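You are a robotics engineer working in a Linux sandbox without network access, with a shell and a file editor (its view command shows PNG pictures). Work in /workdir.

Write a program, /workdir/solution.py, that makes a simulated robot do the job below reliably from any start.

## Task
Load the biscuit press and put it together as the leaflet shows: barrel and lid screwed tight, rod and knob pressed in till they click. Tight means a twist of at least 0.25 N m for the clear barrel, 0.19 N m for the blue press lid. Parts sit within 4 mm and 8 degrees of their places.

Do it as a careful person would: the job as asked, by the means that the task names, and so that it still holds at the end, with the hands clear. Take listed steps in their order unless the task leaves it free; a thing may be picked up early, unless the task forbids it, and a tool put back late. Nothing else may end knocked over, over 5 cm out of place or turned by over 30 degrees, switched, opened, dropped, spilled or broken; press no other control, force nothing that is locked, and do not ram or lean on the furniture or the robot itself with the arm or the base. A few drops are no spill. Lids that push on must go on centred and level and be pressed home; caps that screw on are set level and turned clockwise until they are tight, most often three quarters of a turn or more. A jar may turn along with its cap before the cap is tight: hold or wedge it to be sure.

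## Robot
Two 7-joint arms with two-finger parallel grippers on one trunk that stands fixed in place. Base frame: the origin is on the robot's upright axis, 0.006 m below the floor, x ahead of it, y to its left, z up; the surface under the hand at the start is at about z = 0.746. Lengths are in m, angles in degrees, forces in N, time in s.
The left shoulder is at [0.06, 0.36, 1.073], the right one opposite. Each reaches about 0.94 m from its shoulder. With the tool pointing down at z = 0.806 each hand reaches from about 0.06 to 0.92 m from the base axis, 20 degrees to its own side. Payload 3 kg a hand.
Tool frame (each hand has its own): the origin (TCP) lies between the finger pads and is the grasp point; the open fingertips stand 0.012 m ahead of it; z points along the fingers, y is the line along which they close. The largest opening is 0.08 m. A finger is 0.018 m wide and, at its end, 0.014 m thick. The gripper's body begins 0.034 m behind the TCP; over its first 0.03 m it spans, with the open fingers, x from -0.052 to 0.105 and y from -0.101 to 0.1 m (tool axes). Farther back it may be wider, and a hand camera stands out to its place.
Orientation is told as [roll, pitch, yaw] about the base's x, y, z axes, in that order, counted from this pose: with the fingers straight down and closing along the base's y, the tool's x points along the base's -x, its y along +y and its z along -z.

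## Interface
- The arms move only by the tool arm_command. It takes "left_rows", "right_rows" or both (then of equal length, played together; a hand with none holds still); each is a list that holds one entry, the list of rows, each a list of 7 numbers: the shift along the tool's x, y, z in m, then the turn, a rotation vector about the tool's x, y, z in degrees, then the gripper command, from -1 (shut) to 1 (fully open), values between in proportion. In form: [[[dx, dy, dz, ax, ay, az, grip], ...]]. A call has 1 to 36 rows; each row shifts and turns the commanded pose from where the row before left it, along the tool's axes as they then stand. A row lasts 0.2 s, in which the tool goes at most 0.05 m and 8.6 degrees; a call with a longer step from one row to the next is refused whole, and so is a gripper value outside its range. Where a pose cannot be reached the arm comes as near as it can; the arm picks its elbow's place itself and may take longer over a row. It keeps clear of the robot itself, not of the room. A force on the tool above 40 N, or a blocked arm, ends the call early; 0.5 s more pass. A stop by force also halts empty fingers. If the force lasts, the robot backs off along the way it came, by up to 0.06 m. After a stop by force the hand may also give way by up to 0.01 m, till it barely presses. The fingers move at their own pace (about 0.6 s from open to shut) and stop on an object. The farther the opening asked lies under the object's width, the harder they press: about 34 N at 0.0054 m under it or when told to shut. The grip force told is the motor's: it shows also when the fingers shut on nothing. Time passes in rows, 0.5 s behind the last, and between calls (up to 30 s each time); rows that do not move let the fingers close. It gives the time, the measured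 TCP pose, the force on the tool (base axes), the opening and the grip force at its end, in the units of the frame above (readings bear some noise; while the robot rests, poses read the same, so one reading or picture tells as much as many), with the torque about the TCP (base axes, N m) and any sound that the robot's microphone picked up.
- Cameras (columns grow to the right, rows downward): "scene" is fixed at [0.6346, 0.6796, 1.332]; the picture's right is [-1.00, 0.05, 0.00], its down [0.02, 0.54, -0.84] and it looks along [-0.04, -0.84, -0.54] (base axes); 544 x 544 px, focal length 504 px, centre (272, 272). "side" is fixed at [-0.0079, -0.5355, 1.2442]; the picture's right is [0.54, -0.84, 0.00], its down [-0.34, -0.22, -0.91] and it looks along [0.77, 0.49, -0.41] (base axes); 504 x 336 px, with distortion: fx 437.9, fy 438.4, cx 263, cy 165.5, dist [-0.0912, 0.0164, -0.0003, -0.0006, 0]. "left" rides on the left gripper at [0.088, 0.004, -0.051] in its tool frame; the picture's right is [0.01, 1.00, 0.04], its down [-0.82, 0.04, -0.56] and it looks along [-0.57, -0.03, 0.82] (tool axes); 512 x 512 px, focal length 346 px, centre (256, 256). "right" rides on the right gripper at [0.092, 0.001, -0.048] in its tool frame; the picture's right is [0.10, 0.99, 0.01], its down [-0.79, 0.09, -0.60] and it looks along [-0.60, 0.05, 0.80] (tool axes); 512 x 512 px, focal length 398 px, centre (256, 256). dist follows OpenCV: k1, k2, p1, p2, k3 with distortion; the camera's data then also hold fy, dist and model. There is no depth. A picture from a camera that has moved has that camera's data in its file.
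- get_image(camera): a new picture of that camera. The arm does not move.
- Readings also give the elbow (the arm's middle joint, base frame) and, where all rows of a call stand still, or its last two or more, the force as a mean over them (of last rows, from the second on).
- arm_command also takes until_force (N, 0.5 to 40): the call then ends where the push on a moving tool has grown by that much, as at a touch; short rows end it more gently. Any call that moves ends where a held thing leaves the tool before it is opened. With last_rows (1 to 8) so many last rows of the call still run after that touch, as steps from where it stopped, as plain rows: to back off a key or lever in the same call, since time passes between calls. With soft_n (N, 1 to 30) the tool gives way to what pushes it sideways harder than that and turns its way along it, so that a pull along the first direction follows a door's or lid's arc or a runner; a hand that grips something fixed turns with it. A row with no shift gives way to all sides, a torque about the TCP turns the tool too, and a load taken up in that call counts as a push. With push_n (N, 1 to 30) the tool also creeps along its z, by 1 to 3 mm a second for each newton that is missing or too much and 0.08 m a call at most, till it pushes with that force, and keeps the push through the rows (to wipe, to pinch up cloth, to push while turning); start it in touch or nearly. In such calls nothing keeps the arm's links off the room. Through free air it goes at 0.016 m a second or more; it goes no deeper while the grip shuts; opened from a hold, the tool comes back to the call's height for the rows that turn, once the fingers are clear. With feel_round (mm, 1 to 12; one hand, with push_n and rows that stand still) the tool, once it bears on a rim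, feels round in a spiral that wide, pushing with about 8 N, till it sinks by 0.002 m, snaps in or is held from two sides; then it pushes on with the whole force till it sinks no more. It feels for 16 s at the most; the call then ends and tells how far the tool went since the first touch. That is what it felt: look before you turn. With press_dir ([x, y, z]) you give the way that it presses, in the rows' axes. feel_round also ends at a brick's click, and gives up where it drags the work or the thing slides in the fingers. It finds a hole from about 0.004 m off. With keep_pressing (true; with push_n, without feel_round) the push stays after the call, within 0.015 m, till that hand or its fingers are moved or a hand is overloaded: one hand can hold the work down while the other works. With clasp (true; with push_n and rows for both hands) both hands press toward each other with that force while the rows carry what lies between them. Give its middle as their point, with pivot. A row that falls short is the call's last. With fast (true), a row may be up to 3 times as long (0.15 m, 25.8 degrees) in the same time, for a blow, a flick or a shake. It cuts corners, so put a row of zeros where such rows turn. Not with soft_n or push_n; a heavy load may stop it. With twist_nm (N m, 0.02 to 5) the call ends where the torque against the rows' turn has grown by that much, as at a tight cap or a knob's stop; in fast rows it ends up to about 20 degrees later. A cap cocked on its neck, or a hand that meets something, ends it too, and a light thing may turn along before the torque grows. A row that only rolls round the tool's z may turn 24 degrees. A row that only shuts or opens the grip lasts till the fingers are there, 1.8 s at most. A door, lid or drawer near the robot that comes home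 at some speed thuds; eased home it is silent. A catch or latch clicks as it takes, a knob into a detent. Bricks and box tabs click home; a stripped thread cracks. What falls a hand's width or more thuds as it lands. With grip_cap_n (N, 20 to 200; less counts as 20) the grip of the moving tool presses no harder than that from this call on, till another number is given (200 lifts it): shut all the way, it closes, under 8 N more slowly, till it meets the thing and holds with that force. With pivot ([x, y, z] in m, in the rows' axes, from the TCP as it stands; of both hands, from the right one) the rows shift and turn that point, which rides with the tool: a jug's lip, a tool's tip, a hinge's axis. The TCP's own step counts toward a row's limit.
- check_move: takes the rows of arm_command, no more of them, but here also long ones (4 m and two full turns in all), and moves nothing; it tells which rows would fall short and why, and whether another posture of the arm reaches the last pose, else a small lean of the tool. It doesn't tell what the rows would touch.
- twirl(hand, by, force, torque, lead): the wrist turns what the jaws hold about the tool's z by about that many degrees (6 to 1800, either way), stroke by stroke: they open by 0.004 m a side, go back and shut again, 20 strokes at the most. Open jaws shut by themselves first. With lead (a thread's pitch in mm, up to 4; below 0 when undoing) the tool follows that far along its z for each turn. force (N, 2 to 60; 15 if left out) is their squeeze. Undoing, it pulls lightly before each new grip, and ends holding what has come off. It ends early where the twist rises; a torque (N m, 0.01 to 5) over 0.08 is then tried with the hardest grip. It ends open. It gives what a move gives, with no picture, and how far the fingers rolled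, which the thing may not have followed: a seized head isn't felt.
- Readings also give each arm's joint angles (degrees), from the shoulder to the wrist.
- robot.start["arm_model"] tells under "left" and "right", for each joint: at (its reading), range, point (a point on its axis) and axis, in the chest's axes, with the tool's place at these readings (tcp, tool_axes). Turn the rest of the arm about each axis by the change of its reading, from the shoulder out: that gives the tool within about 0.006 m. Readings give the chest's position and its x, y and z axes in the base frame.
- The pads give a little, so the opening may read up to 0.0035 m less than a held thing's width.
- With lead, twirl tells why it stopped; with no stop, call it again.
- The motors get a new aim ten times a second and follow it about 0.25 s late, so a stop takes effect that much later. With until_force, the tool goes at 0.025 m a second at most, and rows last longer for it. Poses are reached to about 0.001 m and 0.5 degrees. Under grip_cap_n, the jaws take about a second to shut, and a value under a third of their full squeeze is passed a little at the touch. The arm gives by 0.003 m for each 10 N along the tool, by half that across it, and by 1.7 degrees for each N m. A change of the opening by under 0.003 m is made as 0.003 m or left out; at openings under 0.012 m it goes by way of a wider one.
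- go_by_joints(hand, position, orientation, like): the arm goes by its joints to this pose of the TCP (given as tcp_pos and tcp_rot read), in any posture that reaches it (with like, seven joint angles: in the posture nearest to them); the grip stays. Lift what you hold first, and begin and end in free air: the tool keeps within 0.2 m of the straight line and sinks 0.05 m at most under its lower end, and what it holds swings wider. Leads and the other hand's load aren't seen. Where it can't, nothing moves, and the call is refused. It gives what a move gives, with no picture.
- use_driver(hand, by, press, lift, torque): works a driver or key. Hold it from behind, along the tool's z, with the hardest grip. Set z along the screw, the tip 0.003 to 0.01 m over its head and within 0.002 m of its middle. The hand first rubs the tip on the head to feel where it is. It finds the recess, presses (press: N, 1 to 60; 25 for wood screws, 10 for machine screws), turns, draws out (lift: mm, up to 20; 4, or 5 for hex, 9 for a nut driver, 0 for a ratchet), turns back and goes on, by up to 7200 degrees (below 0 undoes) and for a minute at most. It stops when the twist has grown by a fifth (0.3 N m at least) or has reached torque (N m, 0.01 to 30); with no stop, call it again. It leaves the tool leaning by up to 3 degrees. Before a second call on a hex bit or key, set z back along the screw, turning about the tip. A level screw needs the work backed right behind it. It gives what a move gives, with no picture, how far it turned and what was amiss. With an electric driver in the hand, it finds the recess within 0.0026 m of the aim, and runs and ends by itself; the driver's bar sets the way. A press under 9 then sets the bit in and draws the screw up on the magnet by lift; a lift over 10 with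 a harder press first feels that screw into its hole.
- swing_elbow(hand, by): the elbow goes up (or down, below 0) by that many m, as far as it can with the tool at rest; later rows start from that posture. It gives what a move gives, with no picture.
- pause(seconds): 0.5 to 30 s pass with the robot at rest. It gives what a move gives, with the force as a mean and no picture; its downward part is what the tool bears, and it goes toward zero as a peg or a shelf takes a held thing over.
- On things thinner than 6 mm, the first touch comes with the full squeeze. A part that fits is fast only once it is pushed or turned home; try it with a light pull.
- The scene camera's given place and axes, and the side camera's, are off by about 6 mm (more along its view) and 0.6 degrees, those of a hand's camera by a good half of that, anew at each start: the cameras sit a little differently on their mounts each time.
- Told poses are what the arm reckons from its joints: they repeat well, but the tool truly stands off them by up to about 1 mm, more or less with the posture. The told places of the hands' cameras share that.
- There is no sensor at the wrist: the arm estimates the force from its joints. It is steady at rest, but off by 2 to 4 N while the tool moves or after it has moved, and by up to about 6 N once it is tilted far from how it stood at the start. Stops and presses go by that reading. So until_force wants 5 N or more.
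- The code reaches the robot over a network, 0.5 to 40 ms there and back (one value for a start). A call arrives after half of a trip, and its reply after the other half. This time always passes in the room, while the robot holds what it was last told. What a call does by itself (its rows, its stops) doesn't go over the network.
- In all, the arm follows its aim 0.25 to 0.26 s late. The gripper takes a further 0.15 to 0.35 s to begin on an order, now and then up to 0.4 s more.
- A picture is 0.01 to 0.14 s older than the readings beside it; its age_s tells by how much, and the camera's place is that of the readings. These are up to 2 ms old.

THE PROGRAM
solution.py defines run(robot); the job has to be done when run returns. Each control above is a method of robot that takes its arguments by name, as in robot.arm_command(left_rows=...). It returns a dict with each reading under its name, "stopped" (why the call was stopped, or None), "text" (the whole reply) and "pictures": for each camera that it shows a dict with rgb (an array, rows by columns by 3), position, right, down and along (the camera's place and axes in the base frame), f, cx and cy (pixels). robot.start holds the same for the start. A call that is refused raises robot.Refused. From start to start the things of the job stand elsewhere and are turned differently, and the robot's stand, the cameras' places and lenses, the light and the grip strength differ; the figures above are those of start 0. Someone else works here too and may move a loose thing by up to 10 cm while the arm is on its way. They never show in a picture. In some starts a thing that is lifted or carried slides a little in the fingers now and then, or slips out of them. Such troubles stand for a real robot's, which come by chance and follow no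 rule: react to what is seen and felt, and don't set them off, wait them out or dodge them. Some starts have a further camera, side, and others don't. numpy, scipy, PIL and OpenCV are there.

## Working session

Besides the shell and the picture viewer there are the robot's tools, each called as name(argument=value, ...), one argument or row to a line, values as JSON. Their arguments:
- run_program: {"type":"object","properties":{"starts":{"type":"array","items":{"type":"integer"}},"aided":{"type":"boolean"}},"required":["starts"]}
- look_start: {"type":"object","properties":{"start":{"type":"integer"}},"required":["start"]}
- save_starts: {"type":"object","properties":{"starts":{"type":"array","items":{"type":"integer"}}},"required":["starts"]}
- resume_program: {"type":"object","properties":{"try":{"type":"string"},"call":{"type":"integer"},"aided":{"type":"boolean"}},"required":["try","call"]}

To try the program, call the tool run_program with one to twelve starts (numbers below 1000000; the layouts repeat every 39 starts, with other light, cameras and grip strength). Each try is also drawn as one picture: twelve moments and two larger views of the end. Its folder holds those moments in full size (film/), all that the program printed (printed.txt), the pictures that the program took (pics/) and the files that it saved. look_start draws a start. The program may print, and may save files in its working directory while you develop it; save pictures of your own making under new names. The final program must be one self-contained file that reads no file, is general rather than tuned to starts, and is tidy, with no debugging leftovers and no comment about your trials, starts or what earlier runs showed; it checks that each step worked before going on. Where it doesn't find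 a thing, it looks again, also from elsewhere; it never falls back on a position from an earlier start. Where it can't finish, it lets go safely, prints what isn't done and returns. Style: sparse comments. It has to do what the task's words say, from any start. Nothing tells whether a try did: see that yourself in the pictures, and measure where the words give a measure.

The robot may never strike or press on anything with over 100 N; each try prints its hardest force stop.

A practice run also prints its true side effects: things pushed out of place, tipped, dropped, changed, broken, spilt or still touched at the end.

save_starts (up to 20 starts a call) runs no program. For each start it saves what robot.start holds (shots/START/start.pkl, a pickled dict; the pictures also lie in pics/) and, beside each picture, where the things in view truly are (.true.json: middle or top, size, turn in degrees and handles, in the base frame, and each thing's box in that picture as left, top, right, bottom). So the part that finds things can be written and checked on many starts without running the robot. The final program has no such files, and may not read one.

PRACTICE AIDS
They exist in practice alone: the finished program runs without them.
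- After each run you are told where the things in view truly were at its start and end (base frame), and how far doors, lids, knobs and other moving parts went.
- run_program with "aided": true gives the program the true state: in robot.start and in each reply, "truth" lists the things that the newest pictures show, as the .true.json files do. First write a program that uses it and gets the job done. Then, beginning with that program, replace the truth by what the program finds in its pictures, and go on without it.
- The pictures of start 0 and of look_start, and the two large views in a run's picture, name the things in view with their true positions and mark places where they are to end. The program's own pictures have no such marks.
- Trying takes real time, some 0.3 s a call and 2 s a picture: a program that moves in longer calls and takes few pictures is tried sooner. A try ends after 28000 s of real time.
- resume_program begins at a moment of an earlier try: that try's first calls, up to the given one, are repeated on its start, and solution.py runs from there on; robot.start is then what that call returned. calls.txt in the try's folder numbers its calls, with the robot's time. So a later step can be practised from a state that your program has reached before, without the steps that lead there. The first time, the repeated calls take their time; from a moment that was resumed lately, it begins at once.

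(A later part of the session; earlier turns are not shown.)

```bash
cd /workdir && sed -n '/ 241 tighten/,$p' runs/028_start133/printed.txt | cut -c1-330; echo; for s in 121 124; do echo == $s; grep -v "travel " runs/028_start$s/printed.txt | cut -c1-200 | tail -32 | grep -v "^ *\^" | head -24; done; ls runs/028_start133 runs/028_start133/film
```

```text
  . 241 tighten_barrel/let_go l 5 386.3 [376.2 52.2 879.4] [4.4 87.8 93.5] F [0.7 -5.2 1.6] Tz -0.22 0.01 w [80.0] 0.0 
  . 242 tighten_barrel/trim r 6 388.8 [377.1 -38.6 853.8] [0.3 0.1 61.6] F [-0.4 -1.0 3.1] Tz 0.08 -0.2 w [47.1] 24.1 
  . 243 tighten_barrel/nudge r 8 390.8 [377.5 -38.0 844.5] [0.1 0.3 61.5] F [0.3 0.2 4.3] Tz 0.1 -0.23 w [46.9] 24.5 !! {'stopped': 'stopped in row 7 (right hand):'}
  . 244 release/jaws r 1 392.7 [376.6 -38.1 843.2] [0.1 0.3 61.5] F [1.2 -2.0 2.8] Tz 0.05 -0.23 w [60.8] 0.0 
  . 245 release/nudge r 2 393.6 [376.7 -38.9 873.7] [0.1 0.3 61.6] F [0.8 -0.1 -0.1] Tz -0.02 -0.2 w [60.8] 0.0 
STEP load the dough
 > add 245 dough barrel
 > pick 245 dough
  . 246 park/travel r 12 397.0 [425.9 -431.3 1089.7] [0.4 20.4 -0.4] F [1.5 0.3 0.4] Tz -0.03 -0.2 w [60.8] 0.0 
  . 247 circle_round/travel l 18 401.4 [578.4 252.4 870.3] [0.0 0.1 45.1] F [0.4 -1.3 1.6] Tz 0.02 -0.09 w [80.0] 0.0 
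  . 249 locate/circle_round l 6 403.1 [578.8 252.2 870.0] [0.3 0.1 -45.1] F [0.2 1.3 0.6] Tz 0.09 -0.1 w [80.0] 0.0 
  fit locate dough [248, 250] at [578.0 252.0 778.2] moved [0.0 -0.1 -0.7] err [1.0 -0.0 -0.8] grow 0.3% mount [-0.7 0.2 -0.4] [-0.01 -0.01 -0.00] score 0.69
  . 251 pick/travel l 1 404.8 [577.3 251.8 841.9] [-0.4 -0.1 -45.0] F [0.8 -0.3 1.2] Tz 0.07 -0.2 w [55.0] 0.1 
  . 252 reach/trim l 7 406.8 [577.6 252.5 811.0] [0.0 0.0 -44.9] F [-0.1 -0.6 2.6] Tz 0.08 -0.18 w [55.0] 0.1 
  . 253 grip/jaws l 1 408.7 [577.5 252.3 811.0] [0.0 0.0 -44.9] F [0.2 -0.8 0.6] Tz 0.03 -0.18 w [30.2] 11.5 !! {'stopped': 'stopped in row 1 (left hand): the held thing left the tool; the commanded pose is now the measured one'}
  . 254 pick/grip l 3 410.5 [577.6 252.3 811.3] [0.1 0.0 -44.9] F [-0.2 -0.6 2.2] Tz 0.0 -0.18 w [31.7] 4.1 
  . 256 pick/nudge l 3 411.7 [577.3 252.2 840.9] [0.1 0.0 -44.9] F [-0.1 0.1 -1.4] Tz -0.11 -0.17 w [31.6] 4.1 
  . 257 circle_round/travel l 12 413.9 [459.0 80.4 940.6] [-0.3 -1.3 -98.0] F [1.1 1.6 0.7] Tz 0.04 -0.23 w [30.3] 0.0 !! {'stopped': 'stopped in row 8 (left hand): the held thing left the tool; the commanded pose is now the measured one', 'heard': 'thud'}
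 < add 257 TROUBLE the left arm stopped on its way
CRASH Traceback (most recent call last):
  File "solution.py", line 1357, in run
    try: _run(Spy(robot))
         ~~~~^^^^^^^^^^^^
  File "solution.py", line 1308, in run
    step()
    ~~~~^^
  File "solution.py", line 1291, in <lambda>
    ("load the dough", lambda: self.add("dough", "barrel")),
                               ~~~~~~~~^^^^^^^^^^^^^^^^^^^
  File "solution.py", line 1346, in w
    try: return f(s, *a, **k)
                ~^^^^^^^^^^^^
  File "solution.py", line 1090, in add
    views = self.circle_round(arm, mate, tool)
  File "solution.py", line 912, in circle_round
    self.plan.travel(arm, poses[0], opening)
    ~~~~~~~~~~~~~~~~^^^^^^^^^^^^^^^^^^^^^^^^
  File "solution.py", line 824, in travel
    raise Trouble(f"the {arm.side} arm stopped on its way")
<run_path>.Trouble: the left arm stopped on its way

END k 1.0080 table 0.7386 cpu 40

== 121
  . 75 stand_foot/touch_table r 18 83.2 [496.1 -2.2 743.8] [-0.3 0.1 44.9] F [0.1 0.9 1.0] Tz 0.02 -0.14 w [0.0] 17.9 !! {'stopped': 'stopped in row 9 (right hand):'}
  . 76 touch_table/nudge r 1 83.9 [496.1 -2.2 743.8] [-0.2 0.1 44.9] F [-1.3 -0.6 5.4] Tz 0.05 -0.14 w [0.0] 18.8 
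  . 77 stand_foot/touch_table r 1 85.4 [496.3 0.7 758.2] [0.3 0.0 44.9] F [0.0 1.5 -1.5] Tz 0.0 -0.15 w [0.0] 17.8 
 > pick 77 foot
 < pick 77 TROUBLE there is no room for the hand
 > pick 77 foot
 < pick 77 TROUBLE there is no room for the hand
CRASH Traceback (most recent call last):
  File "solution.py", line 1357, in run
    try: _run(Spy(robot))
         ~~~~^^^^^^^^^^^^
  File "solution.py", line 1308, in run
    step()
    ~~~~^^
  File "solution.py", line 1278, in stand_foot
    arm = self.take(foot)
  File "solution.py", line 1065, in take
    arm = self.pick(part)
  File "solution.py", line 1346, in w
    try: return f(s, *a, **k)
                ~^^^^^^^^^^^^
  File "solution.py", line 995, in pick
    _, arm, (tool, _) = self.choose_grasp(part, tilts, self.arms)
                        ~~~~~~~~~~~~~~~~~^^^^^^^^^^^^^^^^^^^^^^^^
== 124
  . 77 stand_foot/touch_table r 1 97.0 [351.7 -72.3 760.2] [0.1 0.1 -0.3] F [-2.0 1.4 -2.8] Tz 0.02 0.07 w [0.0] 26.7 
 > pick 77 foot
  . 80 locate/circle_round r 6 102.8 [521.6 -251.0 807.5] [0.1 0.2 105.4] F [-1.6 2.1 -0.2] Tz 0.09 0.09 w [79.6] 0.0 
  fit locate foot [79, 81] at [522.5 -253.0 743.4] moved [1.5 -0.4 0.0] err [-0.5 -0.0 -0.6] grow 0.3% mount [-2.9 -0.1 0.2] [0.01 0.10 0.00] score 0.73
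 < pick 81 TROUBLE there is no room for the hand
 > pick 81 foot
 < pick 81 TROUBLE there is no room for the hand
CRASH Traceback (most recent call last):
  File "solution.py", line 1357, in run
    try: _run(Spy(robot))
         ~~~~^^^^^^^^^^^^
  File "solution.py", line 1308, in run
    step()
    ~~~~^^
  File "solution.py", line 1278, in stand_foot
    arm = self.take(foot)
  File "solution.py", line 1065, in take
    arm = self.pick(part)
  File "solution.py", line 1346, in w
    try: return f(s, *a, **k)
                ~^^^^^^^^^^^^
  File "solution.py", line 995, in pick
    _, arm, (tool, _) = self.choose_grasp(part, tilts, self.arms)
                        ~~~~~~~~~~~~~~~~~^^^^^^^^^^^^^^^^^^^^^^^^
runs/028_start133:
calls.txt
film
film.png
log.pkl
pics
printed.txt
solution.py

runs/028_start133/film:
00_0s.png
01_17s.png
02_42s.png
03_90s.png
04_112s.png
05_136s.png
06_172s.png
07_208s.png
08_245s.png
09_296s.png
10_371s.png
11_414s.png
```

```bash
cd /workdir && for d in runs/0*_start*; do echo -n "$(basename $d):$(wc -l < $d/printed.txt) "; done; echo; grep -il "dough" runs/*/solution.py | tr '\n' ' '
```

```text
003_start0:38 004_start0:51 006_start16:39 007_start16:40 008_start16:34 009_start16:63 010_start16:54 011_start16:38 012_start16:10 013_start16:15 013_start55:15 013_start94:15 014_start16:4 015_start16:1 015_start55:1 016_start16:130 017_start16:86 018_start16:65 019_start0:8 019_start1:8 019_start2:8 019_start3:7 019_start4:7 019_start5:17 020_start16:21 021_start16:30 022_start16:38 023_start16:78 024_start16:24 025_start16:78 026_start117:0 026_start118:0 026_start119:0 026_start120:0 026_start121:0 026_start122:0 026_start123:0 026_start124:0 026_start125:0 026_start126:0 026_start127:0 026_start128:0 027_start129:0 027_start130:0 027_start131:0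 027_start132:0 027_start133:0 027_start134:0 027_start135:0 027_start136:0 028_start121:83 028_start124:86 028_start133:258 
runs/006_start16/solution.py runs/007_start16/solution.py runs/008_start16/solution.py runs/009_start16/solution.py runs/010_start16/solution.py runs/011_start16/solution.py runs/012_start16/solution.py runs/013_start16/solution.py runs/013_start55/solution.py runs/013_start94/solution.py runs/014_start16/solution.py runs/015_start16/solution.py runs/015_start55/solution.py runs/016_start16/solution.py runs/017_start16/solution.py runs/018_start16/solution.py runs/019_start0/solution.py runs/019_start1/solution.py runs/019_start2/solution.py runs/019_start3/solution.py runs/019_start4/solution.py runs/019_start5/solution.py runs/020_start16/solution.py runs/021_start16/solution.py runs/022_start16/solution.py runs/023_start16/solution.py runs/024_start16/solution.py runs/025_start16/solution.py runs/026_start117/solution.py runs/026_start118/solution.py runs/026_start119/solution.py runs/026_start120/solution.py runs/026_start121/solution.py runs/026_start122/solution.py runs/026_start123/solution.py runs/026_start124/solution.py runs/026_start125/solution.py runs/026_start126/solution.py runs/026_start127/solution.py runs/026_start128/solution.py runs/027_start129/solution.py runs/027_start130/solution.py runs/027_start131/solution.py runs/027_start132/solution.py runs/027_start133/solution.py runs/027_start134/solution.py runs/027_start135/solution.py runs/027_start136/solution.py runs/028_start121/solution.py runs/028_start124/solution.py runs/028_start133/solution.py 
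```

View /workdir/runs/028_start133/film.png

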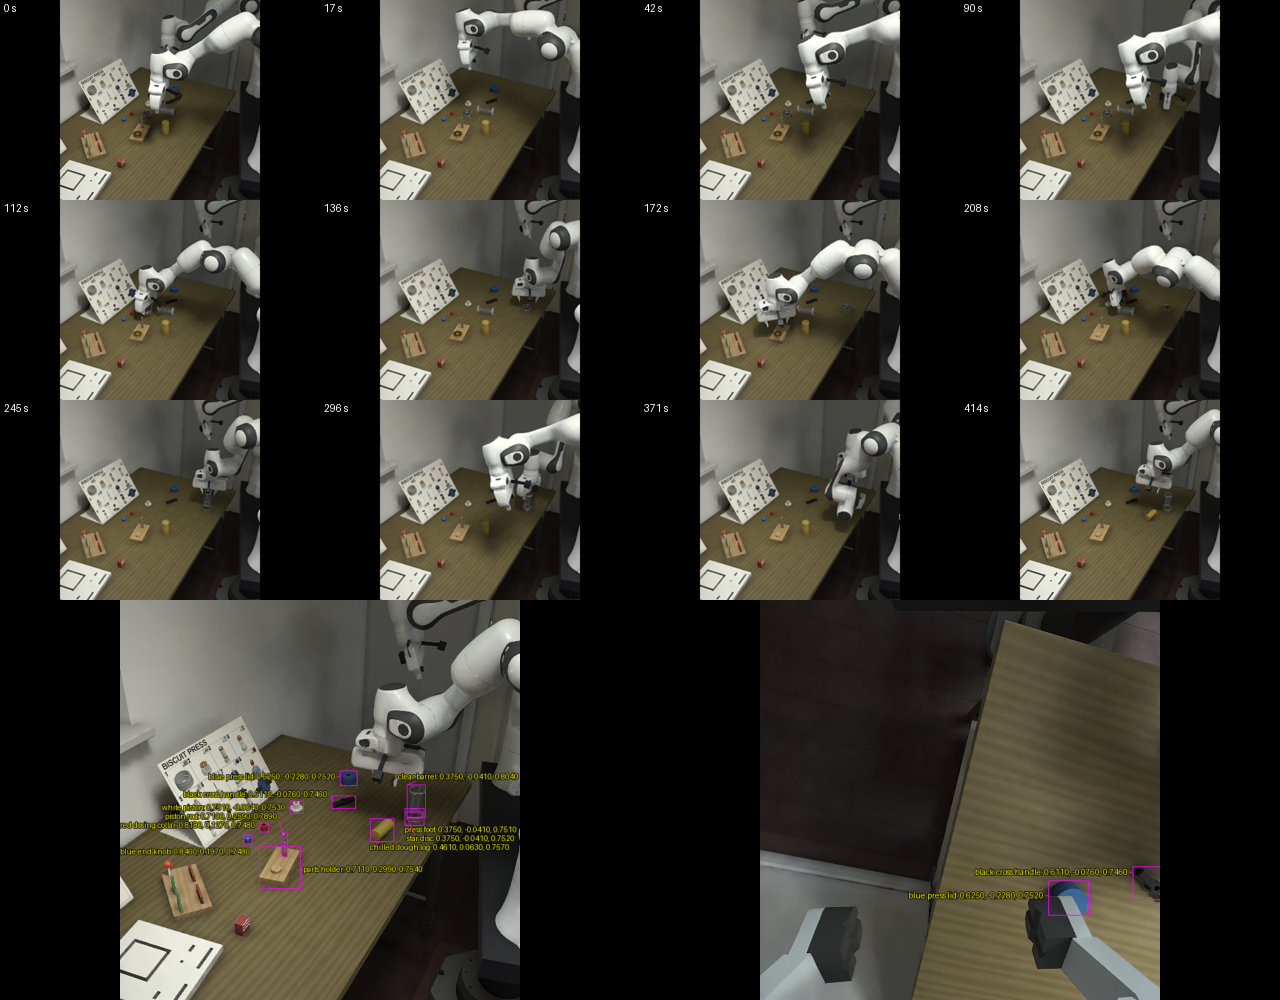

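```bash
cd /workdir && for r in 017_start16 018_start16; do echo == $r; sed -n '/^def run/,$p' runs/$r/solution.py | head -40; cut -c1-170 runs/$r/printed.txt | head -66; done; for s in 0 1 2 3 4 5; do cut -c1-200 runs/019_start$s/printed.txt | head -8; done; sed -n '/^def run/,$p' runs/019_start0/solution.py
```

```text
== 017_start16
def run(robot):
    b=Bot(robot); h='left'; zt=.738; b.pic('scene')
    A=np.array([.5038,-.0331,zt])
    b.cmd(h,[[0,0,-.04,0,0,0,.5]]); b.aim[h]=b.pose(h); b.jaw(h,.07)
    b.move(h,A+Z*.2,D(-110)); b.pic(h)
    def pick(n,dz,w,up,y=(-110,-20),shut=0,**k):
        c=b.c(n); c[2]=b.T[n]['foot_top_z'][1]
        b.move(h,[*b.aim[h][0][:2],zt+up]); b.move(h,[*c[:2],zt+up],D(y[0])); b.jaw(h,w); b.move(h,c+Z*.06); b.move(h,c+Z*dz)
        if y[0]!=y[1]: b.jaw(h,0,**k); b.jaw(h,w); b.move(h,c+Z*dz,D(y[1]))
        b.jaw(h,shut,**k)
        if shut:
            for i in range(5):
                if b.last['stopped']: b.grip[h]=b.last['left_gripper_width']/.04-1
                b.cmd(h,[[0,0,0,0,0,0,b.grip[h]]]*4); b.show(h)
                if b.last['left_finger_force']>1.3 and not b.last['stopped']: break
                if b.last['left_finger_force']<=1.3: b.jaw(h,b.last['left_gripper_width']-.0032)
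        b.move(h,[*c[:2],zt+up]); b.move(h,A+Z*up,D(-20)); b.pic(h); b.tr(n)
    pick('dough',-.008,.07,.23,y=(-110,-110),shut=.036); b.move(h,A+Z*.205); b.move(h,A+Z*.133,until_force=6,step=.003); b.show(h); b.jaw(h,.06); b.move(h,A+Z*.2); b.pic(h); b.tr('dough','barrel')
    if abs(b.c('dough')[1]-A[1])>.01: return
    pick('piston',.002,.05,.17); b.move(h,A+Z*.155); b.move(h,A+Z*.125,until_force=6,step=.002); b.show(h); b.jaw(h,.05); b.move(h,A+Z*.2); b.pic(h); b.tr('piston')
    pick('rod',-.014,.04,.23,y=(-20,-20)); b.move(h,A+Z*.212); b.move(h,A+Z*.19,step=.002); b.show(h); b.pic(h); b.tr('rod','piston')
    for i in range(20):
        b.by(h,-Z*.003); b.show(h); b.pic(h); print([b.T[n]['foot_top_z'] for n in('rod','piston','dough')])
        if b.last['left_force'][2]>30 or 'click' in b.last['text']: print(b.last['text']); break
    b.jaw(h,.04); b.move(h,A+Z*.27); b.pic(h); b.tr('rod','piston','dough','foot')
  ! l 146.6 [0.4997, -0.03, 0.8599] [0.0, 0.2, -179.9] F [-0.3, -0.1, -1.3] [-0.03, 0.07, -0.06] w 0.0603 0.1 
jaw l 147.7 [0.5001, -0.03, 0.8595] [0.0, -0.3, -179.9] F [-0.7, -0.8, -1.9] [0.03, -0.02, -0.04] w 0.0704 0.1 
jaw l 153.5 [0.5786, 0.2513, 0.9684] [-0.1, 0.0, -110.0] F [-0.3, -0.2, -1.2] [-0.1, -0.05, 0.03] w 0.0704 0.0 
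  ! l 156.8 [0.5779, 0.2515, 0.8114] [-0.1, 0.0, -110.0] F [-2.2, 1.1, -1.5] [-0.14, -0.14, 0.08] w 0.0354 2.2 {'stopped': 'stopped in row 1 (left hand): the held thing l
jaw l 156.8 [0.5779, 0.2515, 0.8114] [-0.1, 0.0, -110.0] F [-2.2, 1.1, -1.5] [-0.14, -0.14, 0.08] w 0.0354 2.2 {'stopped': 'stopped in row 1 (left hand): the held thing l
 l 158.1 [0.5779, 0.2515, 0.8114] [-0.1, 0.0, -110.0] F [-2.3, 1.1, -1.6] [-0.15, -0.11, 0.08] w 0.0354 1.9 
   T dough [0.504, -0.033, 0.934] -111.0 0 [0.893, 0.975] 
 l 168.6 [0.5042, -0.0333, 0.8705] [0.1, 0.1, -19.9] F [-0.1, -2.2, -1.8] [0.16, 0.04, 0.01] w 0.0354 2.4 
jaw l 169.7 [0.5042, -0.0331, 0.8711] [0.1, 0.1, -19.9] F [-0.1, -1.7, -2.0] [0.12, 0.03, 0.0] w 0.0603 0.1 
   T dough [0.504, -0.033, 0.794] -111.0 0 [0.754, 0.835] 
   T barrel [0.504, -0.033, 0.804] 168.0 0 [0.754, 0.855] 
jaw l 175.4 [0.7509, -0.004, 0.9076] [0.1, -0.2, -110.0] F [-1.4, -0.5, -1.3] [-0.24, -0.04, 0.12] w 0.0504 0.2 
jaw l 179.2 [0.7514, -0.0045, 0.7694] [0.2, -0.1, -110.0] F [-1.4, -1.6, -1.3] [-0.07, -0.08, 0.14] w 0.0199 40.3 
jaw l 180.3 [0.7514, -0.0045, 0.7694] [0.2, -0.1, -110.0] F [-1.5, -1.6, -1.3] [-0.06, -0.06, 0.15] w 0.0498 0.2 
jaw l 184.9 [0.7519, -0.0042, 0.7694] [0.0, -0.3, -19.8] F [0.4, -1.6, -0.9] [-0.05, 0.1, 0.13] w 0.0199 39.4 
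   T piston [0.504, -0.033, 0.892] 1.0 0 [0.878, 0.906] 
  ! l 192.6 [0.5041, -0.0327, 0.8672] [0.0, -0.3, -19.8] F [-0.9, -2.0, 0.5] [0.1, -0.01, 0.09] w 0.0199 40.0 {'stopped': 'stopped in row 16 (left hand): the force on t'}
 l 192.6 [0.5041, -0.0327, 0.8672] [0.0, -0.3, -19.8] F [-0.9, -2.0, 0.5] [0.1, -0.01, 0.09] w 0.0199 40.0 {'stopped': 'stopped in row 16 (left hand): the force on t'}
jaw l 193.7 [0.5041, -0.0326, 0.8671] [0.0, -0.3, -19.8] F [-1.1, -1.8, -0.4] [0.09, -0.05, 0.09] w 0.0498 0.0 
   T piston [0.504, -0.033, 0.849] 0.0 0 [0.835, 0.863] 
jaw l 198.7 [0.7112, 0.2578, 0.9671] [-0.2, 0.2, -20.1] F [-1.3, -0.5, -0.8] [-0.01, 0.09, 0.05] w 0.0399 0.2 
jaw l 202.0 [0.7105, 0.2584, 0.8216] [-0.2, 0.2, -20.1] F [-0.7, 0.0, 0.7] [-0.12, 0.03, 0.17] w 0.0078 40.4 
   T rod [0.504, -0.033, 0.935] 81.0 0 [0.888, 0.982] 
 l 209.2 [0.5043, -0.033, 0.9283] [-0.2, 0.2, -20.1] F [-2.1, -0.7, -0.5] [-0.05, -0.08, -0.04] w 0.0078 39.8 
   T rod [0.504, -0.033, 0.896] 81.0 0 [0.849, 0.942] 
   T piston [0.504, -0.033, 0.849] 0.0 0 [0.835, 0.863] 
 l 209.9 [0.5047, -0.0331, 0.9265] [-0.2, 0.1, -20.1] F [-1.4, -0.6, 0.9] [-0.09, -0.02, -0.05] w 0.0078 39.9 
[[0.847, 0.94], [0.833, 0.862], [0.753, 0.834]]
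 l 210.7 [0.5048, -0.0331, 0.9232] [-0.2, 0.2, -20.1] F [-3.7, 1.0, -0.8] [-0.23, -0.33, -0.05] w 0.0078 39.8 
[[0.844, 0.937], [0.83, 0.859], [0.752, 0.833]]
 l 211.5 [0.5044, -0.0333, 0.9206] [-0.2, 0.2, -20.1] F [-1.4, 0.2, 2.6] [-0.07, -0.04, 0.0] w 0.0078 39.8 
[[0.841, 0.934], [0.828, 0.856], [0.75, 0.831]]
 l 212.2 [0.5044, -0.0331, 0.9177] [-0.2, 0.2, -20.1] F [-1.2, -1.1, 2.2] [0.02, -0.11, 0.04] w 0.0078 40.6 
[[0.838, 0.931], [0.825, 0.853], [0.749, 0.83]]
 l 213.0 [0.5044, -0.0331, 0.9152] [-0.2, 0.2, -20.1] F [-1.6, -0.3, 2.7] [0.06, -0.08, 0.04] w 0.0078 39.9 
[[0.836, 0.929], [0.823, 0.851], [0.748, 0.829]]
 l 213.8 [0.5042, -0.0332, 0.9131] [-0.1, 0.2, -20.1] F [-1.8, 0.7, 5.0] [0.0, -0.06, 0.02] w 0.0078 40.0 
[[0.834, 0.927], [0.82, 0.849], [0.746, 0.828]]
 l 214.5 [0.5046, -0.0335, 0.9111] [-0.1, 0.2, -20.1] F [-0.9, 0.4, 5.6] [0.03, 0.09, 0.02] w 0.0078 39.9 
[[0.832, 0.925], [0.818, 0.847], [0.745, 0.827]]
 l 215.3 [0.5045, -0.0338, 0.9088] [-0.1, 0.2, -20.1] F [-2.6, 0.5, 7.9] [0.03, -0.02, 0.04] w 0.0078 40.0 
[[0.829, 0.922], [0.816, 0.844], [0.744, 0.825]]
 l 216.1 [0.5047, -0.0337, 0.9065] [-0.2, 0.1, -20.1] F [-1.9, -0.6, 9.0] [0.01, 0.05, 0.04] w 0.0078 39.7 
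[[0.827, 0.92], [0.813, 0.842], [0.743, 0.824]]
 l 216.8 [0.5043, -0.0336, 0.9035] [-0.2, 0.0, -20.1] F [-0.1, 0.3, 8.4] [-0.09, 0.06, 0.07] w 0.0078 40.1 
[[0.824, 0.917], [0.811, 0.839], [0.742, 0.823]]
 l 217.6 [0.5043, -0.0336, 0.9008] [-0.1, 0.1, -20.1] F [-1.3, 1.5, 11.4] [-0.03, 0.1, 0.1] w 0.0078 40.3 
[[0.821, 0.914], [0.808, 0.836], [0.74, 0.821]]
 l 218.3 [0.5049, -0.0339, 0.8984] [-0.2, 0.1, -20.2] F [-2.5, -0.3, 11.2] [0.03, -0.05, 0.07] w 0.0078 40.1 
[[0.819, 0.912], [0.805, 0.834], [0.739, 0.82]]
 l 219.1 [0.5046, -0.0337, 0.8956] [-0.2, -0.1, -20.1] F [-1.4, -0.4, 11.4] [0.07, -0.11, 0.08] w 0.0078 39.7 
[[0.816, 0.909], [0.803, 0.831], [0.738, 0.819]]
 l 219.9 [0.5047, -0.034, 0.893] [-0.2, -0.1, -20.1] F [-1.5, 1.3, 13.7] [-0.1, -0.05, 0.03] w 0.0078 40.0 
[[0.814, 0.907], [0.8, 0.829], [0.737, 0.818]]
 l 220.7 [0.5047, -0.0338, 0.8909] [-0.2, -0.1, -20.1] F [-2.6, 0.3, 12.6] [-0.04, -0.08, 0.0] w 0.0078 40.1 
[[0.811, 0.905], [0.798, 0.827], [0.735, 0.817]]
  ! l 221.4 [0.5059, -0.0352, 0.8963] [-0.1, -0.4, -20.1] F [-4.5, 3.2, 30.7] [0.09, 0.08, -0.03] w 0.0078 40.0 {'heard': 'snap'}
 l 221.4 [0.5059, -0.0352, 0.8963] [-0.1, -0.4, -20.1] F [-4.5, 3.2, 30.7] [0.09, 0.08, -0.03] w 0.0078 40.0 {'heard': 'snap'}
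[[0.817, 0.911], [0.805, 0.834], [0.739, 0.82]]
t: 221.4
left_tcp_pos: [0.5059, -0.0352, 0.8963]
left_tcp_rot: [-0.1, -0.4, -20.1]
left_force: [-4.5, 3.2, 30.7]
left_torque: [0.09, 0.08, -0.03]
left_gripper_width: 0.0078
left_finger_force: 40.0
== 018_start16
def run(robot):
    b=Bot(robot); h='left'; b.pic('scene'); zt=b.T['piston']['foot_top_z'][0]
    b.move('right',[.4,-.5,1.05])
    show=b.show; b.show=lambda *a:0
    def pick(n,dz,w,up,y=(-110,-20),shut=0,lift=True,**k):
        c=b.c(n); c[2]=b.T[n]['foot_top_z'][1]
        b.move(h,[*b.aim[h][0][:2],zt+up]); b.move(h,[*c[:2],zt+up],D(y[0])); b.jaw(h,w); b.move(h,c+Z*.06); b.move(h,c+Z*dz)
        if y[0]!=y[1]: b.jaw(h,0,**k); b.jaw(h,w); b.move(h,c+Z*dz,D(y[1]))
        b.jaw(h,shut,**k)
        if not lift: b.jaw(h,w)
        b.move(h,[*c[:2],zt+up])
        return np.array([*c[:2],zt])
    def press(a,c):
        for i in range(30):
            b.by(h,-Z*.0007); l=b.last; b.pic(h); print(l['left_tcp_pos'][2],l['left_force'][2],l.get('heard'),[b.T[n]['foot_top_z'] for n in(a,c)])
            if b.last['left_force'][2]>32: break
    A=pick('piston',.002,.05,.13,lift=False)
    pick('rod',-.014,.04,.15,y=(-20,-20)); b.move(h,A+Z*.15); b.move(h,A+Z*.112); b.move(h,A+Z*.094,step=.002)
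    press('rod','piston')
    b.by(h,Z*.008); b.jaw(h,.04); b.move(h,A+Z*.17); b.pic(h); b.tr('rod','piston')
    pick('knob',-.003,.05,.15); b.move(h,A+Z*.15); b.move(h,A+Z*.125); b.move(h,A+Z*.1,step=.001,until_force=5); b.by(h,Z*.002)
    press('knob','rod')
    b.by(h,Z*.008); b.jaw(h,.04); b.move(h,A+Z*.17); b.pic(h); b.tr('rod','piston','knob')
0.8317 -1.7 None [[0.752, 0.845], [0.738, 0.767]]
0.8316 0.6 None [[0.752, 0.845], [0.738, 0.767]]
0.8316 1.1 None [[0.752, 0.845], [0.738, 0.767]]
0.8315 3.1 None [[0.752, 0.845], [0.738, 0.767]]
0.8315 4.9 None [[0.752, 0.845], [0.738, 0.767]]
0.8315 4.7 None [[0.752, 0.845], [0.738, 0.767]]
0.8315 6.2 None [[0.752, 0.845], [0.738, 0.767]]
0.8315 7.5 None [[0.752, 0.845], [0.738, 0.767]]
0.8314 7.6 None [[0.752, 0.845], [0.738, 0.767]]
0.8313 9.0 None [[0.752, 0.845], [0.738, 0.767]]
0.8313 9.9 None [[0.752, 0.845], [0.738, 0.767]]
0.8313 10.3 None [[0.752, 0.845], [0.738, 0.767]]
0.8313 11.7 None [[0.752, 0.845], [0.738, 0.767]]
0.8312 12.9 None [[0.752, 0.845], [0.738, 0.767]]
0.8313 13.1 None [[0.752, 0.845], [0.738, 0.767]]
0.8313 14.6 None [[0.752, 0.845], [0.738, 0.767]]
0.8312 15.9 None [[0.751, 0.845], [0.738, 0.767]]
0.8304 16.4 snap [[0.751, 0.844], [0.738, 0.767]]
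0.8304 17.0 None [[0.751, 0.844], [0.738, 0.767]]
0.8304 18.4 None [[0.751, 0.844], [0.738, 0.767]]
0.8303 19.0 None [[0.751, 0.844], [0.738, 0.767]]
0.8303 18.5 None [[0.751, 0.844], [0.738, 0.767]]
0.8303 20.1 None [[0.751, 0.844], [0.738, 0.767]]
0.8303 21.6 None [[0.751, 0.844], [0.738, 0.767]]
0.8304 23.4 None [[0.751, 0.844], [0.738, 0.767]]
0.8304 23.1 None [[0.751, 0.844], [0.738, 0.767]]
0.8304 24.6 None [[0.751, 0.844], [0.738, 0.767]]
0.8303 24.2 None [[0.751, 0.844], [0.738, 0.767]]
0.8303 25.7 None [[0.751, 0.844], [0.738, 0.767]]
0.8302 26.8 None [[0.751, 0.844], [0.738, 0.767]]
   T rod [0.754, -0.005, 0.797] 81.0 0 [0.751, 0.844] 
   T piston [0.754, -0.005, 0.753] 0.0 0 [0.738, 0.767] 
0.8665 -0.1 None [[0.843, 0.863], [0.751, 0.844]]
0.8666 -0.3 None [[0.843, 0.863], [0.751, 0.844]]
0.8659 1.1 None [[0.842, 0.862], [0.751, 0.844]]
0.8647 1.2 None [[0.841, 0.861], [0.751, 0.844]]
0.8642 0.5 None [[0.841, 0.861], [0.751, 0.844]]
0.8634 -0.3 None [[0.84, 0.86], [0.751, 0.844]]
0.8634 -0.3 None [[0.84, 0.86], [0.751, 0.844]]
0.8624 0.4 None [[0.839, 0.859], [0.751, 0.844]]
0.8613 -0.2 None [[0.838, 0.858], [0.751, 0.844]]
0.8602 -0.2 None [[0.837, 0.857], [0.751, 0.844]]
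0.8602 -0.2 None [[0.837, 0.857], [0.751, 0.844]]
0.8592 -0.6 None [[0.836, 0.856], [0.751, 0.844]]
0.8584 0.3 None [[0.835, 0.855], [0.751, 0.844]]
0.8583 2.0 None [[0.835, 0.855], [0.751, 0.844]]
0.8583 2.5 None [[0.835, 0.855], [0.751, 0.844]]
0.8582 3.9 None [[0.835, 0.855], [0.751, 0.844]]
0.8582 4.1 None [[0.835, 0.855], [0.751, 0.844]]
0.8583 5.6 None [[0.835, 0.855], [0.751, 0.844]]
0.8583 7.5 None [[0.835, 0.855], [0.751, 0.844]]
0.8582 8.9 None [[0.835, 0.855], [0.751, 0.844]]
0.8582 8.3 None [[0.835, 0.855], [0.751, 0.844]]
0.8582 9.7 None [[0.835, 0.855], [0.751, 0.844]]
0.8582 9.7 None [[0.835, 0.855], [0.751, 0.844]]
0.8581 11.5 None [[0.835, 0.855], [0.751, 0.844]]
0.8581 13.1 None [[0.835, 0.855], [0.751, 0.844]]
0.858 14.9 None [[0.835, 0.854], [0.751, 0.844]]
0.8579 14.7 None [[0.834, 0.854], [0.751, 0.844]]
0.8579 16.5 None [[0.834, 0.854], [0.751, 0.844]]
0.8579 16.4 None [[0.834, 0.854], [0.751, 0.844]]
0.8568 16.4 snap [[0.834, 0.854], [0.751, 0.844]]
   T rod [0.754, -0.005, 0.797] 81.0 0 [0.751, 0.844] 
   T piston [0.754, -0.005, 0.753] 0.0 0 [0.738, 0.767] 
   T knob [0.754, -0.005, 0.844] 144.0 0 [0.834, 0.853] 
 l 2.2 [0.6495, 0.3498, 1.087] [0.1, 20.9, 0.0] F [-0.8, -1.1, 0.0] [0.14, 0.24, 0.05] w 0.08 0.1 {'right hand out of reach, approached as far as the arm can': 'row 5 (row 5: the arm is stretched; sho
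 r 2.2 [0.6943, -0.1448, 1.0771] [0.1, 27.4, -0.1] F [1.6, -2.1, 2.8] [0.29, 0.09, -0.19] w 0.08 0.0 {'right hand out of reach, approached as far as the arm can': 'row 5 (row 5: the arm is stretched; 
 l 4.7 [0.6485, 0.079, 1.0866] [0.2, 21.0, 0.0] F [-0.1, 0.1, -0.4] [-0.02, 0.09, -0.05] w 0.08 0.1 
 r 4.7 [0.6936, -0.4145, 1.0769] [0.0, 27.6, 0.0] F [1.9, -2.3, 2.9] [0.22, 0.08, -0.09] w 0.08 0.0 
 l 6.8 [0.4205, 0.0793, 1.0599] [0.0, 13.7, -0.3] F [0.7, -0.5, 1.5] [-0.05, 0.26, 0.02] w 0.08 0.1 
 r 6.8 [0.4639, -0.4141, 1.0668] [0.0, 20.7, 0.1] F [1.1, -1.6, 2.0] [0.26, -0.06, -0.22] w 0.08 0.0 
 l 9.2 [0.4208, 0.3499, 1.0602] [0.0, 13.8, -0.3] F [0.8, 0.3, 0.0] [-0.02, 0.35, 0.16] w 0.08 0.1 
 r 9.2 [0.4646, -0.1446, 1.0664] [0.0, 20.8, 0.1] F [3.1, -1.8, 1.5] [0.24, 0.22, -0.18] w 0.08 0.1 
 l 2.9 [0.7153, 0.3529, 1.083] [0.0, 22.7, 0.0] F [-0.9, 2.7, 0.5] [-0.52, -0.17, 0.01] w 0.08 0.0 {'right hand out of reach, approached as far as the arm can': 'row 6 (row 6: the arm is stretched; sh
 r 2.9 [0.7096, -0.1474, 1.0746] [0.0, 24.1, -0.1] F [-0.3, -0.5, 0.6] [-0.07, 0.08, -0.01] w 0.08 0.1 {'right hand out of reach, approached as far as the arm can': 'row 6 (row 6: the arm is stretched
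 l 5.0 [0.7136, 0.1504, 1.0825] [0.0, 22.6, 0.0] F [-0.5, 2.3, 0.1] [-0.23, -0.14, 0.06] w 0.08 0.1 {'left hand out of reach, approached as far as the arm can': 'row 6 (row 6: the arm is stretched; sh
 r 5.0 [0.7098, -0.3795, 1.0744] [0.0, 24.1, -0.1] F [1.6, 1.3, 1.2] [-0.14, 0.09, 0.1] w 0.08 0.0 {'left hand out of reach, approached as far as the arm can': 'row 6 (row 6: the arm is stretched; sho
 l 7.6 [0.4831, 0.1504, 1.0749] [0.2, 15.8, 0.2] F [-0.5, 1.1, 0.0] [-0.18, 0.02, 0.07] w 0.08 0.1 
 r 7.6 [0.4803, -0.379, 1.074] [-0.1, 17.0, -0.1] F [1.1, -0.7, 1.0] [0.01, 0.14, -0.06] w 0.08 0.1 
 l 9.9 [0.4829, 0.4211, 1.075] [0.2, 15.8, 0.2] F [0.9, -0.2, 0.3] [-0.06, 0.11, -0.06] w 0.08 0.0 
 r 9.9 [0.4803, -0.109, 1.0749] [-0.1, 17.0, -0.1] F [0.5, 0.4, 2.7] [-0.09, 0.04, 0.07] w 0.08 0.0 
 l 2.4 [0.7034, 0.3561, 1.0845] [0.2, 21.0, -0.1] F [0.5, -1.1, 0.7] [0.12, -0.26, -0.03] w 0.08 0.0 {'right hand out of reach, approached as far as the arm can': 'row 6 (row 6: the arm is stretched; 
 r 2.4 [0.6984, -0.15, 1.0737] [0.3, 27.0, -0.1] F [-0.6, -0.6, 0.8] [-0.07, 0.03, -0.07] w 0.08 0.1 {'right hand out of reach, approached as far as the arm can': 'row 6 (row 6: the arm is stretched; 
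 l 5.2 [0.702, 0.0976, 1.0837] [-0.1, 21.1, 0.0] F [0.1, -0.2, 0.8] [0.06, -0.16, -0.05] w 0.08 0.1 {'left hand out of reach, approached as far as the arm can': 'row 7 (row 7: the arm is stretched; sh
 r 5.2 [0.6987, -0.4186, 1.0746] [0.2, 27.2, -0.1] F [-0.8, 0.3, 0.3] [-0.1, -0.01, -0.05] w 0.08 0.1 {'left hand out of reach, approached as far as the arm can': 'row 7 (row 7: the arm is stretched; 
 l 8.7 [0.4722, 0.0961, 1.077] [-0.1, 14.1, 0.0] F [0.1, 1.6, -0.1] [-0.16, -0.03, -0.08] w 0.08 0.0 
 r 8.7 [0.4689, -0.4194, 1.0662] [0.0, 20.3, 0.0] F [0.1, 1.1, -0.6] [-0.06, 0.18, 0.04] w 0.08 0.0 
 l 11.0 [0.4718, 0.3663, 1.0762] [-0.1, 14.1, 0.0] F [0.0, 0.4, 0.5] [-0.13, -0.16, -0.14] w 0.08 0.0 
 r 11.0 [0.4687, -0.1496, 1.0659] [0.0, 20.3, 0.0] F [-0.4, 0.3, 0.2] [-0.06, 0.01, 0.06] w 0.08 0.0 
 r 2.8 [0.6998, -0.1429, 1.0829] [0.0, 25.7, 0.0] F [-0.3, 0.1, -1.0] [-0.02, -0.21, 0.14] w 0.08 0.0 {'right hand out of reach, approached as far as the arm can': 'row 7 (row 7: the arm is stretched;
 l 5.2 [0.704, 0.2802, 1.0866] [0.0, 31.0, 0.0] F [0.8, 1.5, -2.3] [-0.05, 0.23, 0.03] w 0.08 0.1 {'left hand out of reach, approached as far as the arm can': 'row 4 (row 4: the arm is stretched; shor
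 r 5.2 [0.6995, -0.2971, 1.0829] [0.0, 25.7, 0.0] F [-0.8, -0.2, 1.6] [-0.09, -0.3, 0.08] w 0.08 0.0 {'left hand out of reach, approached as far as the arm can': 'row 4 (row 4: the arm is stretched; s
 l 8.6 [0.4741, 0.2789, 1.0924] [-0.1, 24.1, -0.1] F [0.0, 1.4, -2.1] [-0.11, 0.08, 0.18] w 0.08 0.2 
 r 8.6 [0.4689, -0.2974, 1.0819] [0.0, 18.7, 0.0] F [-0.9, -1.0, 0.2] [0.0, -0.19, 0.02] w 0.08 0.0 
 l 11.6 [0.4751, 0.5482, 1.0926] [0.1, 23.9, 0.1] F [-0.3, 1.6, -2.7] [-0.18, 0.08, 0.04] w 0.08 0.2 
 r 11.6 [0.4694, -0.027, 1.0823] [0.0, 18.7, -0.1] F [-0.1, 0.6, 1.1] [-0.04, -0.07, 0.17] w 0.08 0.0 
 r 2.0 [0.692, -0.1472, 1.074] [-0.1, 28.8, 0.0] F [0.0, -0.8, 0.3] [0.19, 0.03, -0.11] w 0.08 0.0 {'right hand out of reach, approached as far as the arm can': 'row 5 (row 5: the arm is stretched; sh
 l 4.0 [0.7215, 0.2283, 1.0868] [0.1, 24.6, -0.1] F [1.2, -1.3, -1.3] [0.24, 0.26, -0.1] w 0.08 0.0 {'left hand out of reach, approached as far as the arm can': 'row 5 (row 5: the arm is stretched; sh
 r 4.0 [0.6917, -0.3409, 1.074] [0.0, 28.7, 0.0] F [-0.2, -0.5, 0.7] [0.24, -0.08, 0.05] w 0.08 0.0 {'left hand out of reach, approached as far as the arm can': 'row 5 (row 5: the arm is stretched; sh
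 l 6.8 [0.4904, 0.2285, 1.0947] [0.0, 17.8, 0.1] F [0.2, -0.7, 0.7] [0.28, 0.1, -0.16] w 0.08 0.1 
 r 6.8 [0.4627, -0.3404, 1.0656] [0.0, 21.9, -0.1] F [-0.5, -0.6, 0.3] [0.03, 0.0, 0.06] w 0.08 0.1 
 l 9.1 [0.4903, 0.4989, 1.0949] [0.1, 17.8, 0.2] F [-0.8, -0.5, 0.2] [0.13, -0.14, -0.2] w 0.08 0.1 
 r 9.1 [0.4625, -0.0695, 1.0667] [-0.1, 21.9, -0.1] F [-0.7, -1.9, 0.6] [0.27, -0.13, -0.36] w 0.08 0.0 
Traceback (most recent call last):
  File "solution.py", line 61, in run
    both({'left':view('left',[x,yl,1.17],lean,0),'right':view('right',[x,yr,1.17],lean,0)})
    ~~~~^^^^^^^^^^^^^^^^^^^^^^^^^^^^^^^^^^^^^^^^^^^^^^^^^^^^^^^^^^^^^^^^^^^^^^^^^^^^^^^^^^^
def run(robot):
    b=Bot(robot); H=('left','right'); cam={}
    for h in H:
        p=robot.start['pictures'][h]; t,R=b.pose(h); cam[h]=R.T@(p['position']-t),R.T@p['along']
    def view(h,c,lean,yaw):
        o,a=cam[h]; R=rpy([0,np.degrees(np.arctan2(-a[0],a[2]))-lean,yaw]); return np.array(c)-R@o,R
    out=[]
    def both(g):
        rs={h:b.rows(h,*g[h]) for h in H}; n=max(map(len,rs.values()))+1
        for h in H: rs[h]+=[[0,0,0,0,0,0,1]]*(n-len(rs[h])); b.aim[h]=g[h]
        b.take(robot.arm_command(**{h+'_rows':[rs[h]] for h in H}))
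        for h in H:
            if np.linalg.norm(b.pose(h)[0]-g[h][0])>.005: b.show(h)
    for x,lean,yl,yr in((.66,5,.40,-.13),(.66,5,.13,-.40),(.42,12,.13,-.40),(.42,12,.40,-.13)):
        both({'left':view('left',[x,yl,1.17],lean,0),'right':view('right',[x,yr,1.17],lean,0)})
        for h in H: p=b.pic(h); out.append(dict(hand=h,tcp=b.pose(h),**{k:v for k,v in p.items() if k!='rgb'}))
    pickle.dump((out,b.T),open('survey.pkl','wb'))
```

```bash
cd /workdir && sed -n '/^def run/,$p' runs/016_start16/solution.py | head -24 | cut -c1-220; grep -v '^  !' runs/016_start16/printed.txt | cut -c1-110 | head -50
```

```text
def run(robot):
    b=Bot(robot); h='left'; zt=.738; b.pic('scene')
    A=np.array([.5038,-.0331,zt])
    b.cmd(h,[[0,0,-.04,0,0,0,.5]]); b.aim[h]=b.pose(h); b.jaw(h,.07)
    b.move(h,A+Z*.14,D(-110)); b.move(h,A+Z*.1); b.jaw(h,0); b.jaw(h,.07); b.move(h,A+Z*.1,D(-20)); b.jaw(h,0); b.jaw(h,.07); b.move(h,A+Z*.2); b.pic(h)
    def pick(n,dz,w,up,y=(-110,-20),shut=0,**k):
        c=b.c(n); c[2]=b.T[n]['foot_top_z'][1]
        b.move(h,[*b.aim[h][0][:2],zt+up]); b.move(h,[*c[:2],zt+up],D(y[0])); b.jaw(h,w); b.move(h,c+Z*.06); b.move(h,c+Z*dz)
        if y[0]!=y[1]: b.jaw(h,0,**k); b.jaw(h,w); b.move(h,c+Z*dz,D(y[1]))
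        b.jaw(h,shut,**k); b.move(h,[*c[:2],zt+up]); b.move(h,A+Z*up,D(-20)); b.pic(h); b.tr(n)
    pick('dough',-.004,.07,.23,y=(-110,-110),shut=.0355); b.move(h,A+Z*.205); b.move(h,A+Z*.133,until_force=6,step=.003); b.show(h); b.jaw(h,.06); b.move(h,A+Z*.2); b.pic(h); b.tr('dough','barrel')
    pick('piston',.002,.05,.17); b.move(h,A+Z*.155); b.move(h,A+Z*.125,until_force=6,step=.002); b.show(h); b.jaw(h,.05); b.move(h,A+Z*.2); b.pic(h); b.tr('piston')
    pick('rod',-.014,.04,.23,y=(-20,-20)); b.move(h,A+Z*.212); b.move(h,A+Z*.19,step=.002); b.show(h); b.pic(h); b.tr('rod','piston')
    for i in range(24):
        b.by(h,-Z*.002); b.show(h); b.pic('scene'); b.tr('rod','piston','dough')
        if b.last['left_force'][2]>30 or 'click' in b.last['text']: print(b.last['text']); break
    b.jaw(h,.04); b.move(h,A+Z*.27); b.pic(h); b.tr('rod','piston','dough','foot')
jaw l 147.7 [0.4999, -0.0297, 0.8595] [0.0, 0.2, -179.9] F [-0.9, -0.3, -0.9] [0.02, -0.01, -0.05] w 0.0704 0.
jaw l 152.8 [0.5042, -0.0335, 0.8388] [-0.2, 0.1, -110.2] F [-0.9, -1.7, -0.5] [0.15, -0.07, 0.06] w 0.0482 39
jaw l 153.9 [0.5042, -0.0335, 0.8388] [-0.2, 0.1, -110.1] F [-0.9, -1.7, -0.6] [0.13, -0.05, 0.06] w 0.0701 0.
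jaw l 158.4 [0.5043, -0.033, 0.8389] [0.0, 0.3, -19.9] F [-1.5, 1.1, -2.4] [-0.2, 0.02, 0.1] w 0.0482 39.7 
jaw l 159.6 [0.5043, -0.033, 0.8389] [0.0, 0.3, -19.9] F [-1.6, 1.0, -2.5] [-0.17, 0.03, 0.09] w 0.0701 0.1 
jaw l 165.1 [0.578, 0.2514, 0.9685] [-0.2, -0.2, -110.2] F [-1.0, 0.7, -0.5] [-0.22, -0.1, -0.02] w 0.0701 0.1
jaw l 168.2 [0.5779, 0.2515, 0.8155] [-0.2, -0.2, -110.2] F [-3.1, -0.8, -0.1] [0.01, -0.27, 0.06] w 0.0336 4.
   T dough [0.579, 0.252, 0.779] 159.0 0 [0.738, 0.819] 
 l 178.6 [0.5044, -0.0335, 0.8708] [0.2, 0.2, -20.1] F [-1.1, 0.8, -0.5] [-0.24, -0.06, 0.14] w 0.0365 0.0 
jaw l 179.9 [0.5044, -0.0335, 0.8708] [0.2, 0.2, -20.1] F [-1.3, 1.0, -0.8] [-0.26, -0.07, 0.14] w 0.0596 0.0 
   T dough [0.579, 0.252, 0.779] 159.0 0 [0.738, 0.819] 
   T barrel [0.504, -0.033, 0.804] 168.0 0 [0.754, 0.855] 
jaw l 185.7 [0.7515, -0.004, 0.908] [-0.2, 0.0, -110.0] F [-0.1, -2.5, 0.4] [0.18, 0.09, 0.05] w 0.0496 0.1 
jaw l 189.2 [0.752, -0.0038, 0.7688] [0.0, 0.0, -110.0] F [-0.4, -2.3, -1.3] [0.07, 0.01, 0.0] w 0.0199 39.7 
jaw l 190.3 [0.752, -0.0038, 0.7688] [0.0, 0.0, -110.0] F [-0.4, -2.3, -1.5] [0.07, 0.0, 0.0] w 0.0498 0.0 
jaw l 195.0 [0.7517, -0.0042, 0.7693] [0.0, 0.0, -19.7] F [-2.1, -0.7, -1.9] [-0.07, -0.18, 0.03] w 0.02 40.1 
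   T piston [0.504, -0.033, 0.891] 0.0 0 [0.877, 0.905] 
 l 202.7 [0.5046, -0.0333, 0.8672] [0.0, 0.0, -19.7] F [-2.0, -0.4, -0.6] [-0.13, -0.19, 0.12] w 0.0199 39.6 {
jaw l 203.8 [0.5046, -0.0332, 0.8671] [0.0, 0.0, -19.7] F [-2.1, -0.6, -0.5] [-0.11, -0.19, 0.13] w 0.0498 0.0
   T piston [0.505, -0.033, 0.768] 0.0 0 [0.754, 0.782] 
jaw l 208.7 [0.711, 0.2589, 0.9678] [0.0, 0.1, -20.5] F [-1.2, -0.4, -0.6] [-0.04, -0.03, -0.05] w 0.0399 0.0 
jaw l 212.1 [0.7107, 0.2586, 0.8222] [0.0, 0.1, -20.5] F [-1.7, 0.3, -0.8] [-0.15, -0.13, 0.02] w 0.008 39.8 
   T rod [0.503, -0.032, 0.935] 80.0 0 [0.888, 0.981] 
 l 219.2 [0.5037, -0.0329, 0.9283] [0.1, 0.0, -20.3] F [-0.7, -2.2, -1.4] [0.06, -0.03, 0.08] w 0.008 40.3 
   T rod [0.503, -0.032, 0.895] 80.0 0 [0.849, 0.942] 
   T piston [0.505, -0.033, 0.768] 0.0 0 [0.754, 0.782] 
 l 220.0 [0.5039, -0.033, 0.9265] [0.1, 0.0, -20.3] F [-1.4, -1.2, 0.3] [-0.07, -0.1, 0.05] w 0.0078 40.0 
   T rod [0.503, -0.033, 0.894] 80.0 0 [0.847, 0.94] 
   T piston [0.505, -0.033, 0.768] 0.0 0 [0.754, 0.782] 
   T dough [0.579, 0.252, 0.779] 159.0 0 [0.738, 0.819] 
 l 220.8 [0.5038, -0.0328, 0.9242] [0.1, 0.0, -20.3] F [-1.7, -1.8, 0.0] [-0.02, -0.08, 0.06] w 0.0078 39.7 
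   T rod [0.503, -0.032, 0.891] 80.0 0 [0.844, 0.938] 
   T piston [0.505, -0.033, 0.768] 0.0 0 [0.754, 0.782] 
   T dough [0.579, 0.252, 0.779] 159.0 0 [0.738, 0.819] 
 l 221.5 [0.5041, -0.0328, 0.9223] [0.1, 0.0, -20.3] F [-1.4, -1.5, -0.6] [-0.02, -0.04, 0.07] w 0.0078 40.4 
   T rod [0.503, -0.032, 0.889] 80.0 0 [0.843, 0.936] 
   T piston [0.505, -0.033, 0.768] 0.0 0 [0.754, 0.782] 
   T dough [0.579, 0.252, 0.779] 159.0 0 [0.738, 0.819] 
 l 222.3 [0.5039, -0.0328, 0.9205] [0.1, 0.0, -20.3] F [0.0, -1.5, -0.9] [-0.03, 0.11, 0.07] w 0.0078 39.8 
   T rod [0.503, -0.032, 0.887] 80.0 0 [0.841, 0.934] 
   T piston [0.505, -0.033, 0.768] 0.0 0 [0.754, 0.782] 
   T dough [0.579, 0.252, 0.779] 159.0 0 [0.738, 0.819] 
 l 223.1 [0.5038, -0.0327, 0.9183] [0.1, 0.0, -20.3] F [-1.4, 0.1, -1.7] [-0.13, -0.06, 0.03] w 0.0078 40.2 
   T rod [0.504, -0.032, 0.885] 80.0 0 [0.839, 0.932] 
   T piston [0.505, -0.033, 0.768] 0.0 0 [0.754, 0.782] 
   T dough [0.579, 0.252, 0.779] 159.0 0 [0.738, 0.819] 
 l 223.8 [0.5041, -0.033, 0.9161] [0.1, 0.0, -20.3] F [-1.6, -0.6, -1.7] [-0.11, -0.08, 0.01] w 0.0078 40.0 
   T rod [0.504, -0.032, 0.883] 80.0 0 [0.836, 0.93] 
   T piston [0.505, -0.033, 0.768] 0.0 0 [0.754, 0.782] 
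   T dough [0.579, 0.252, 0.779] 159.0 0 [0.738, 0.819] 
```

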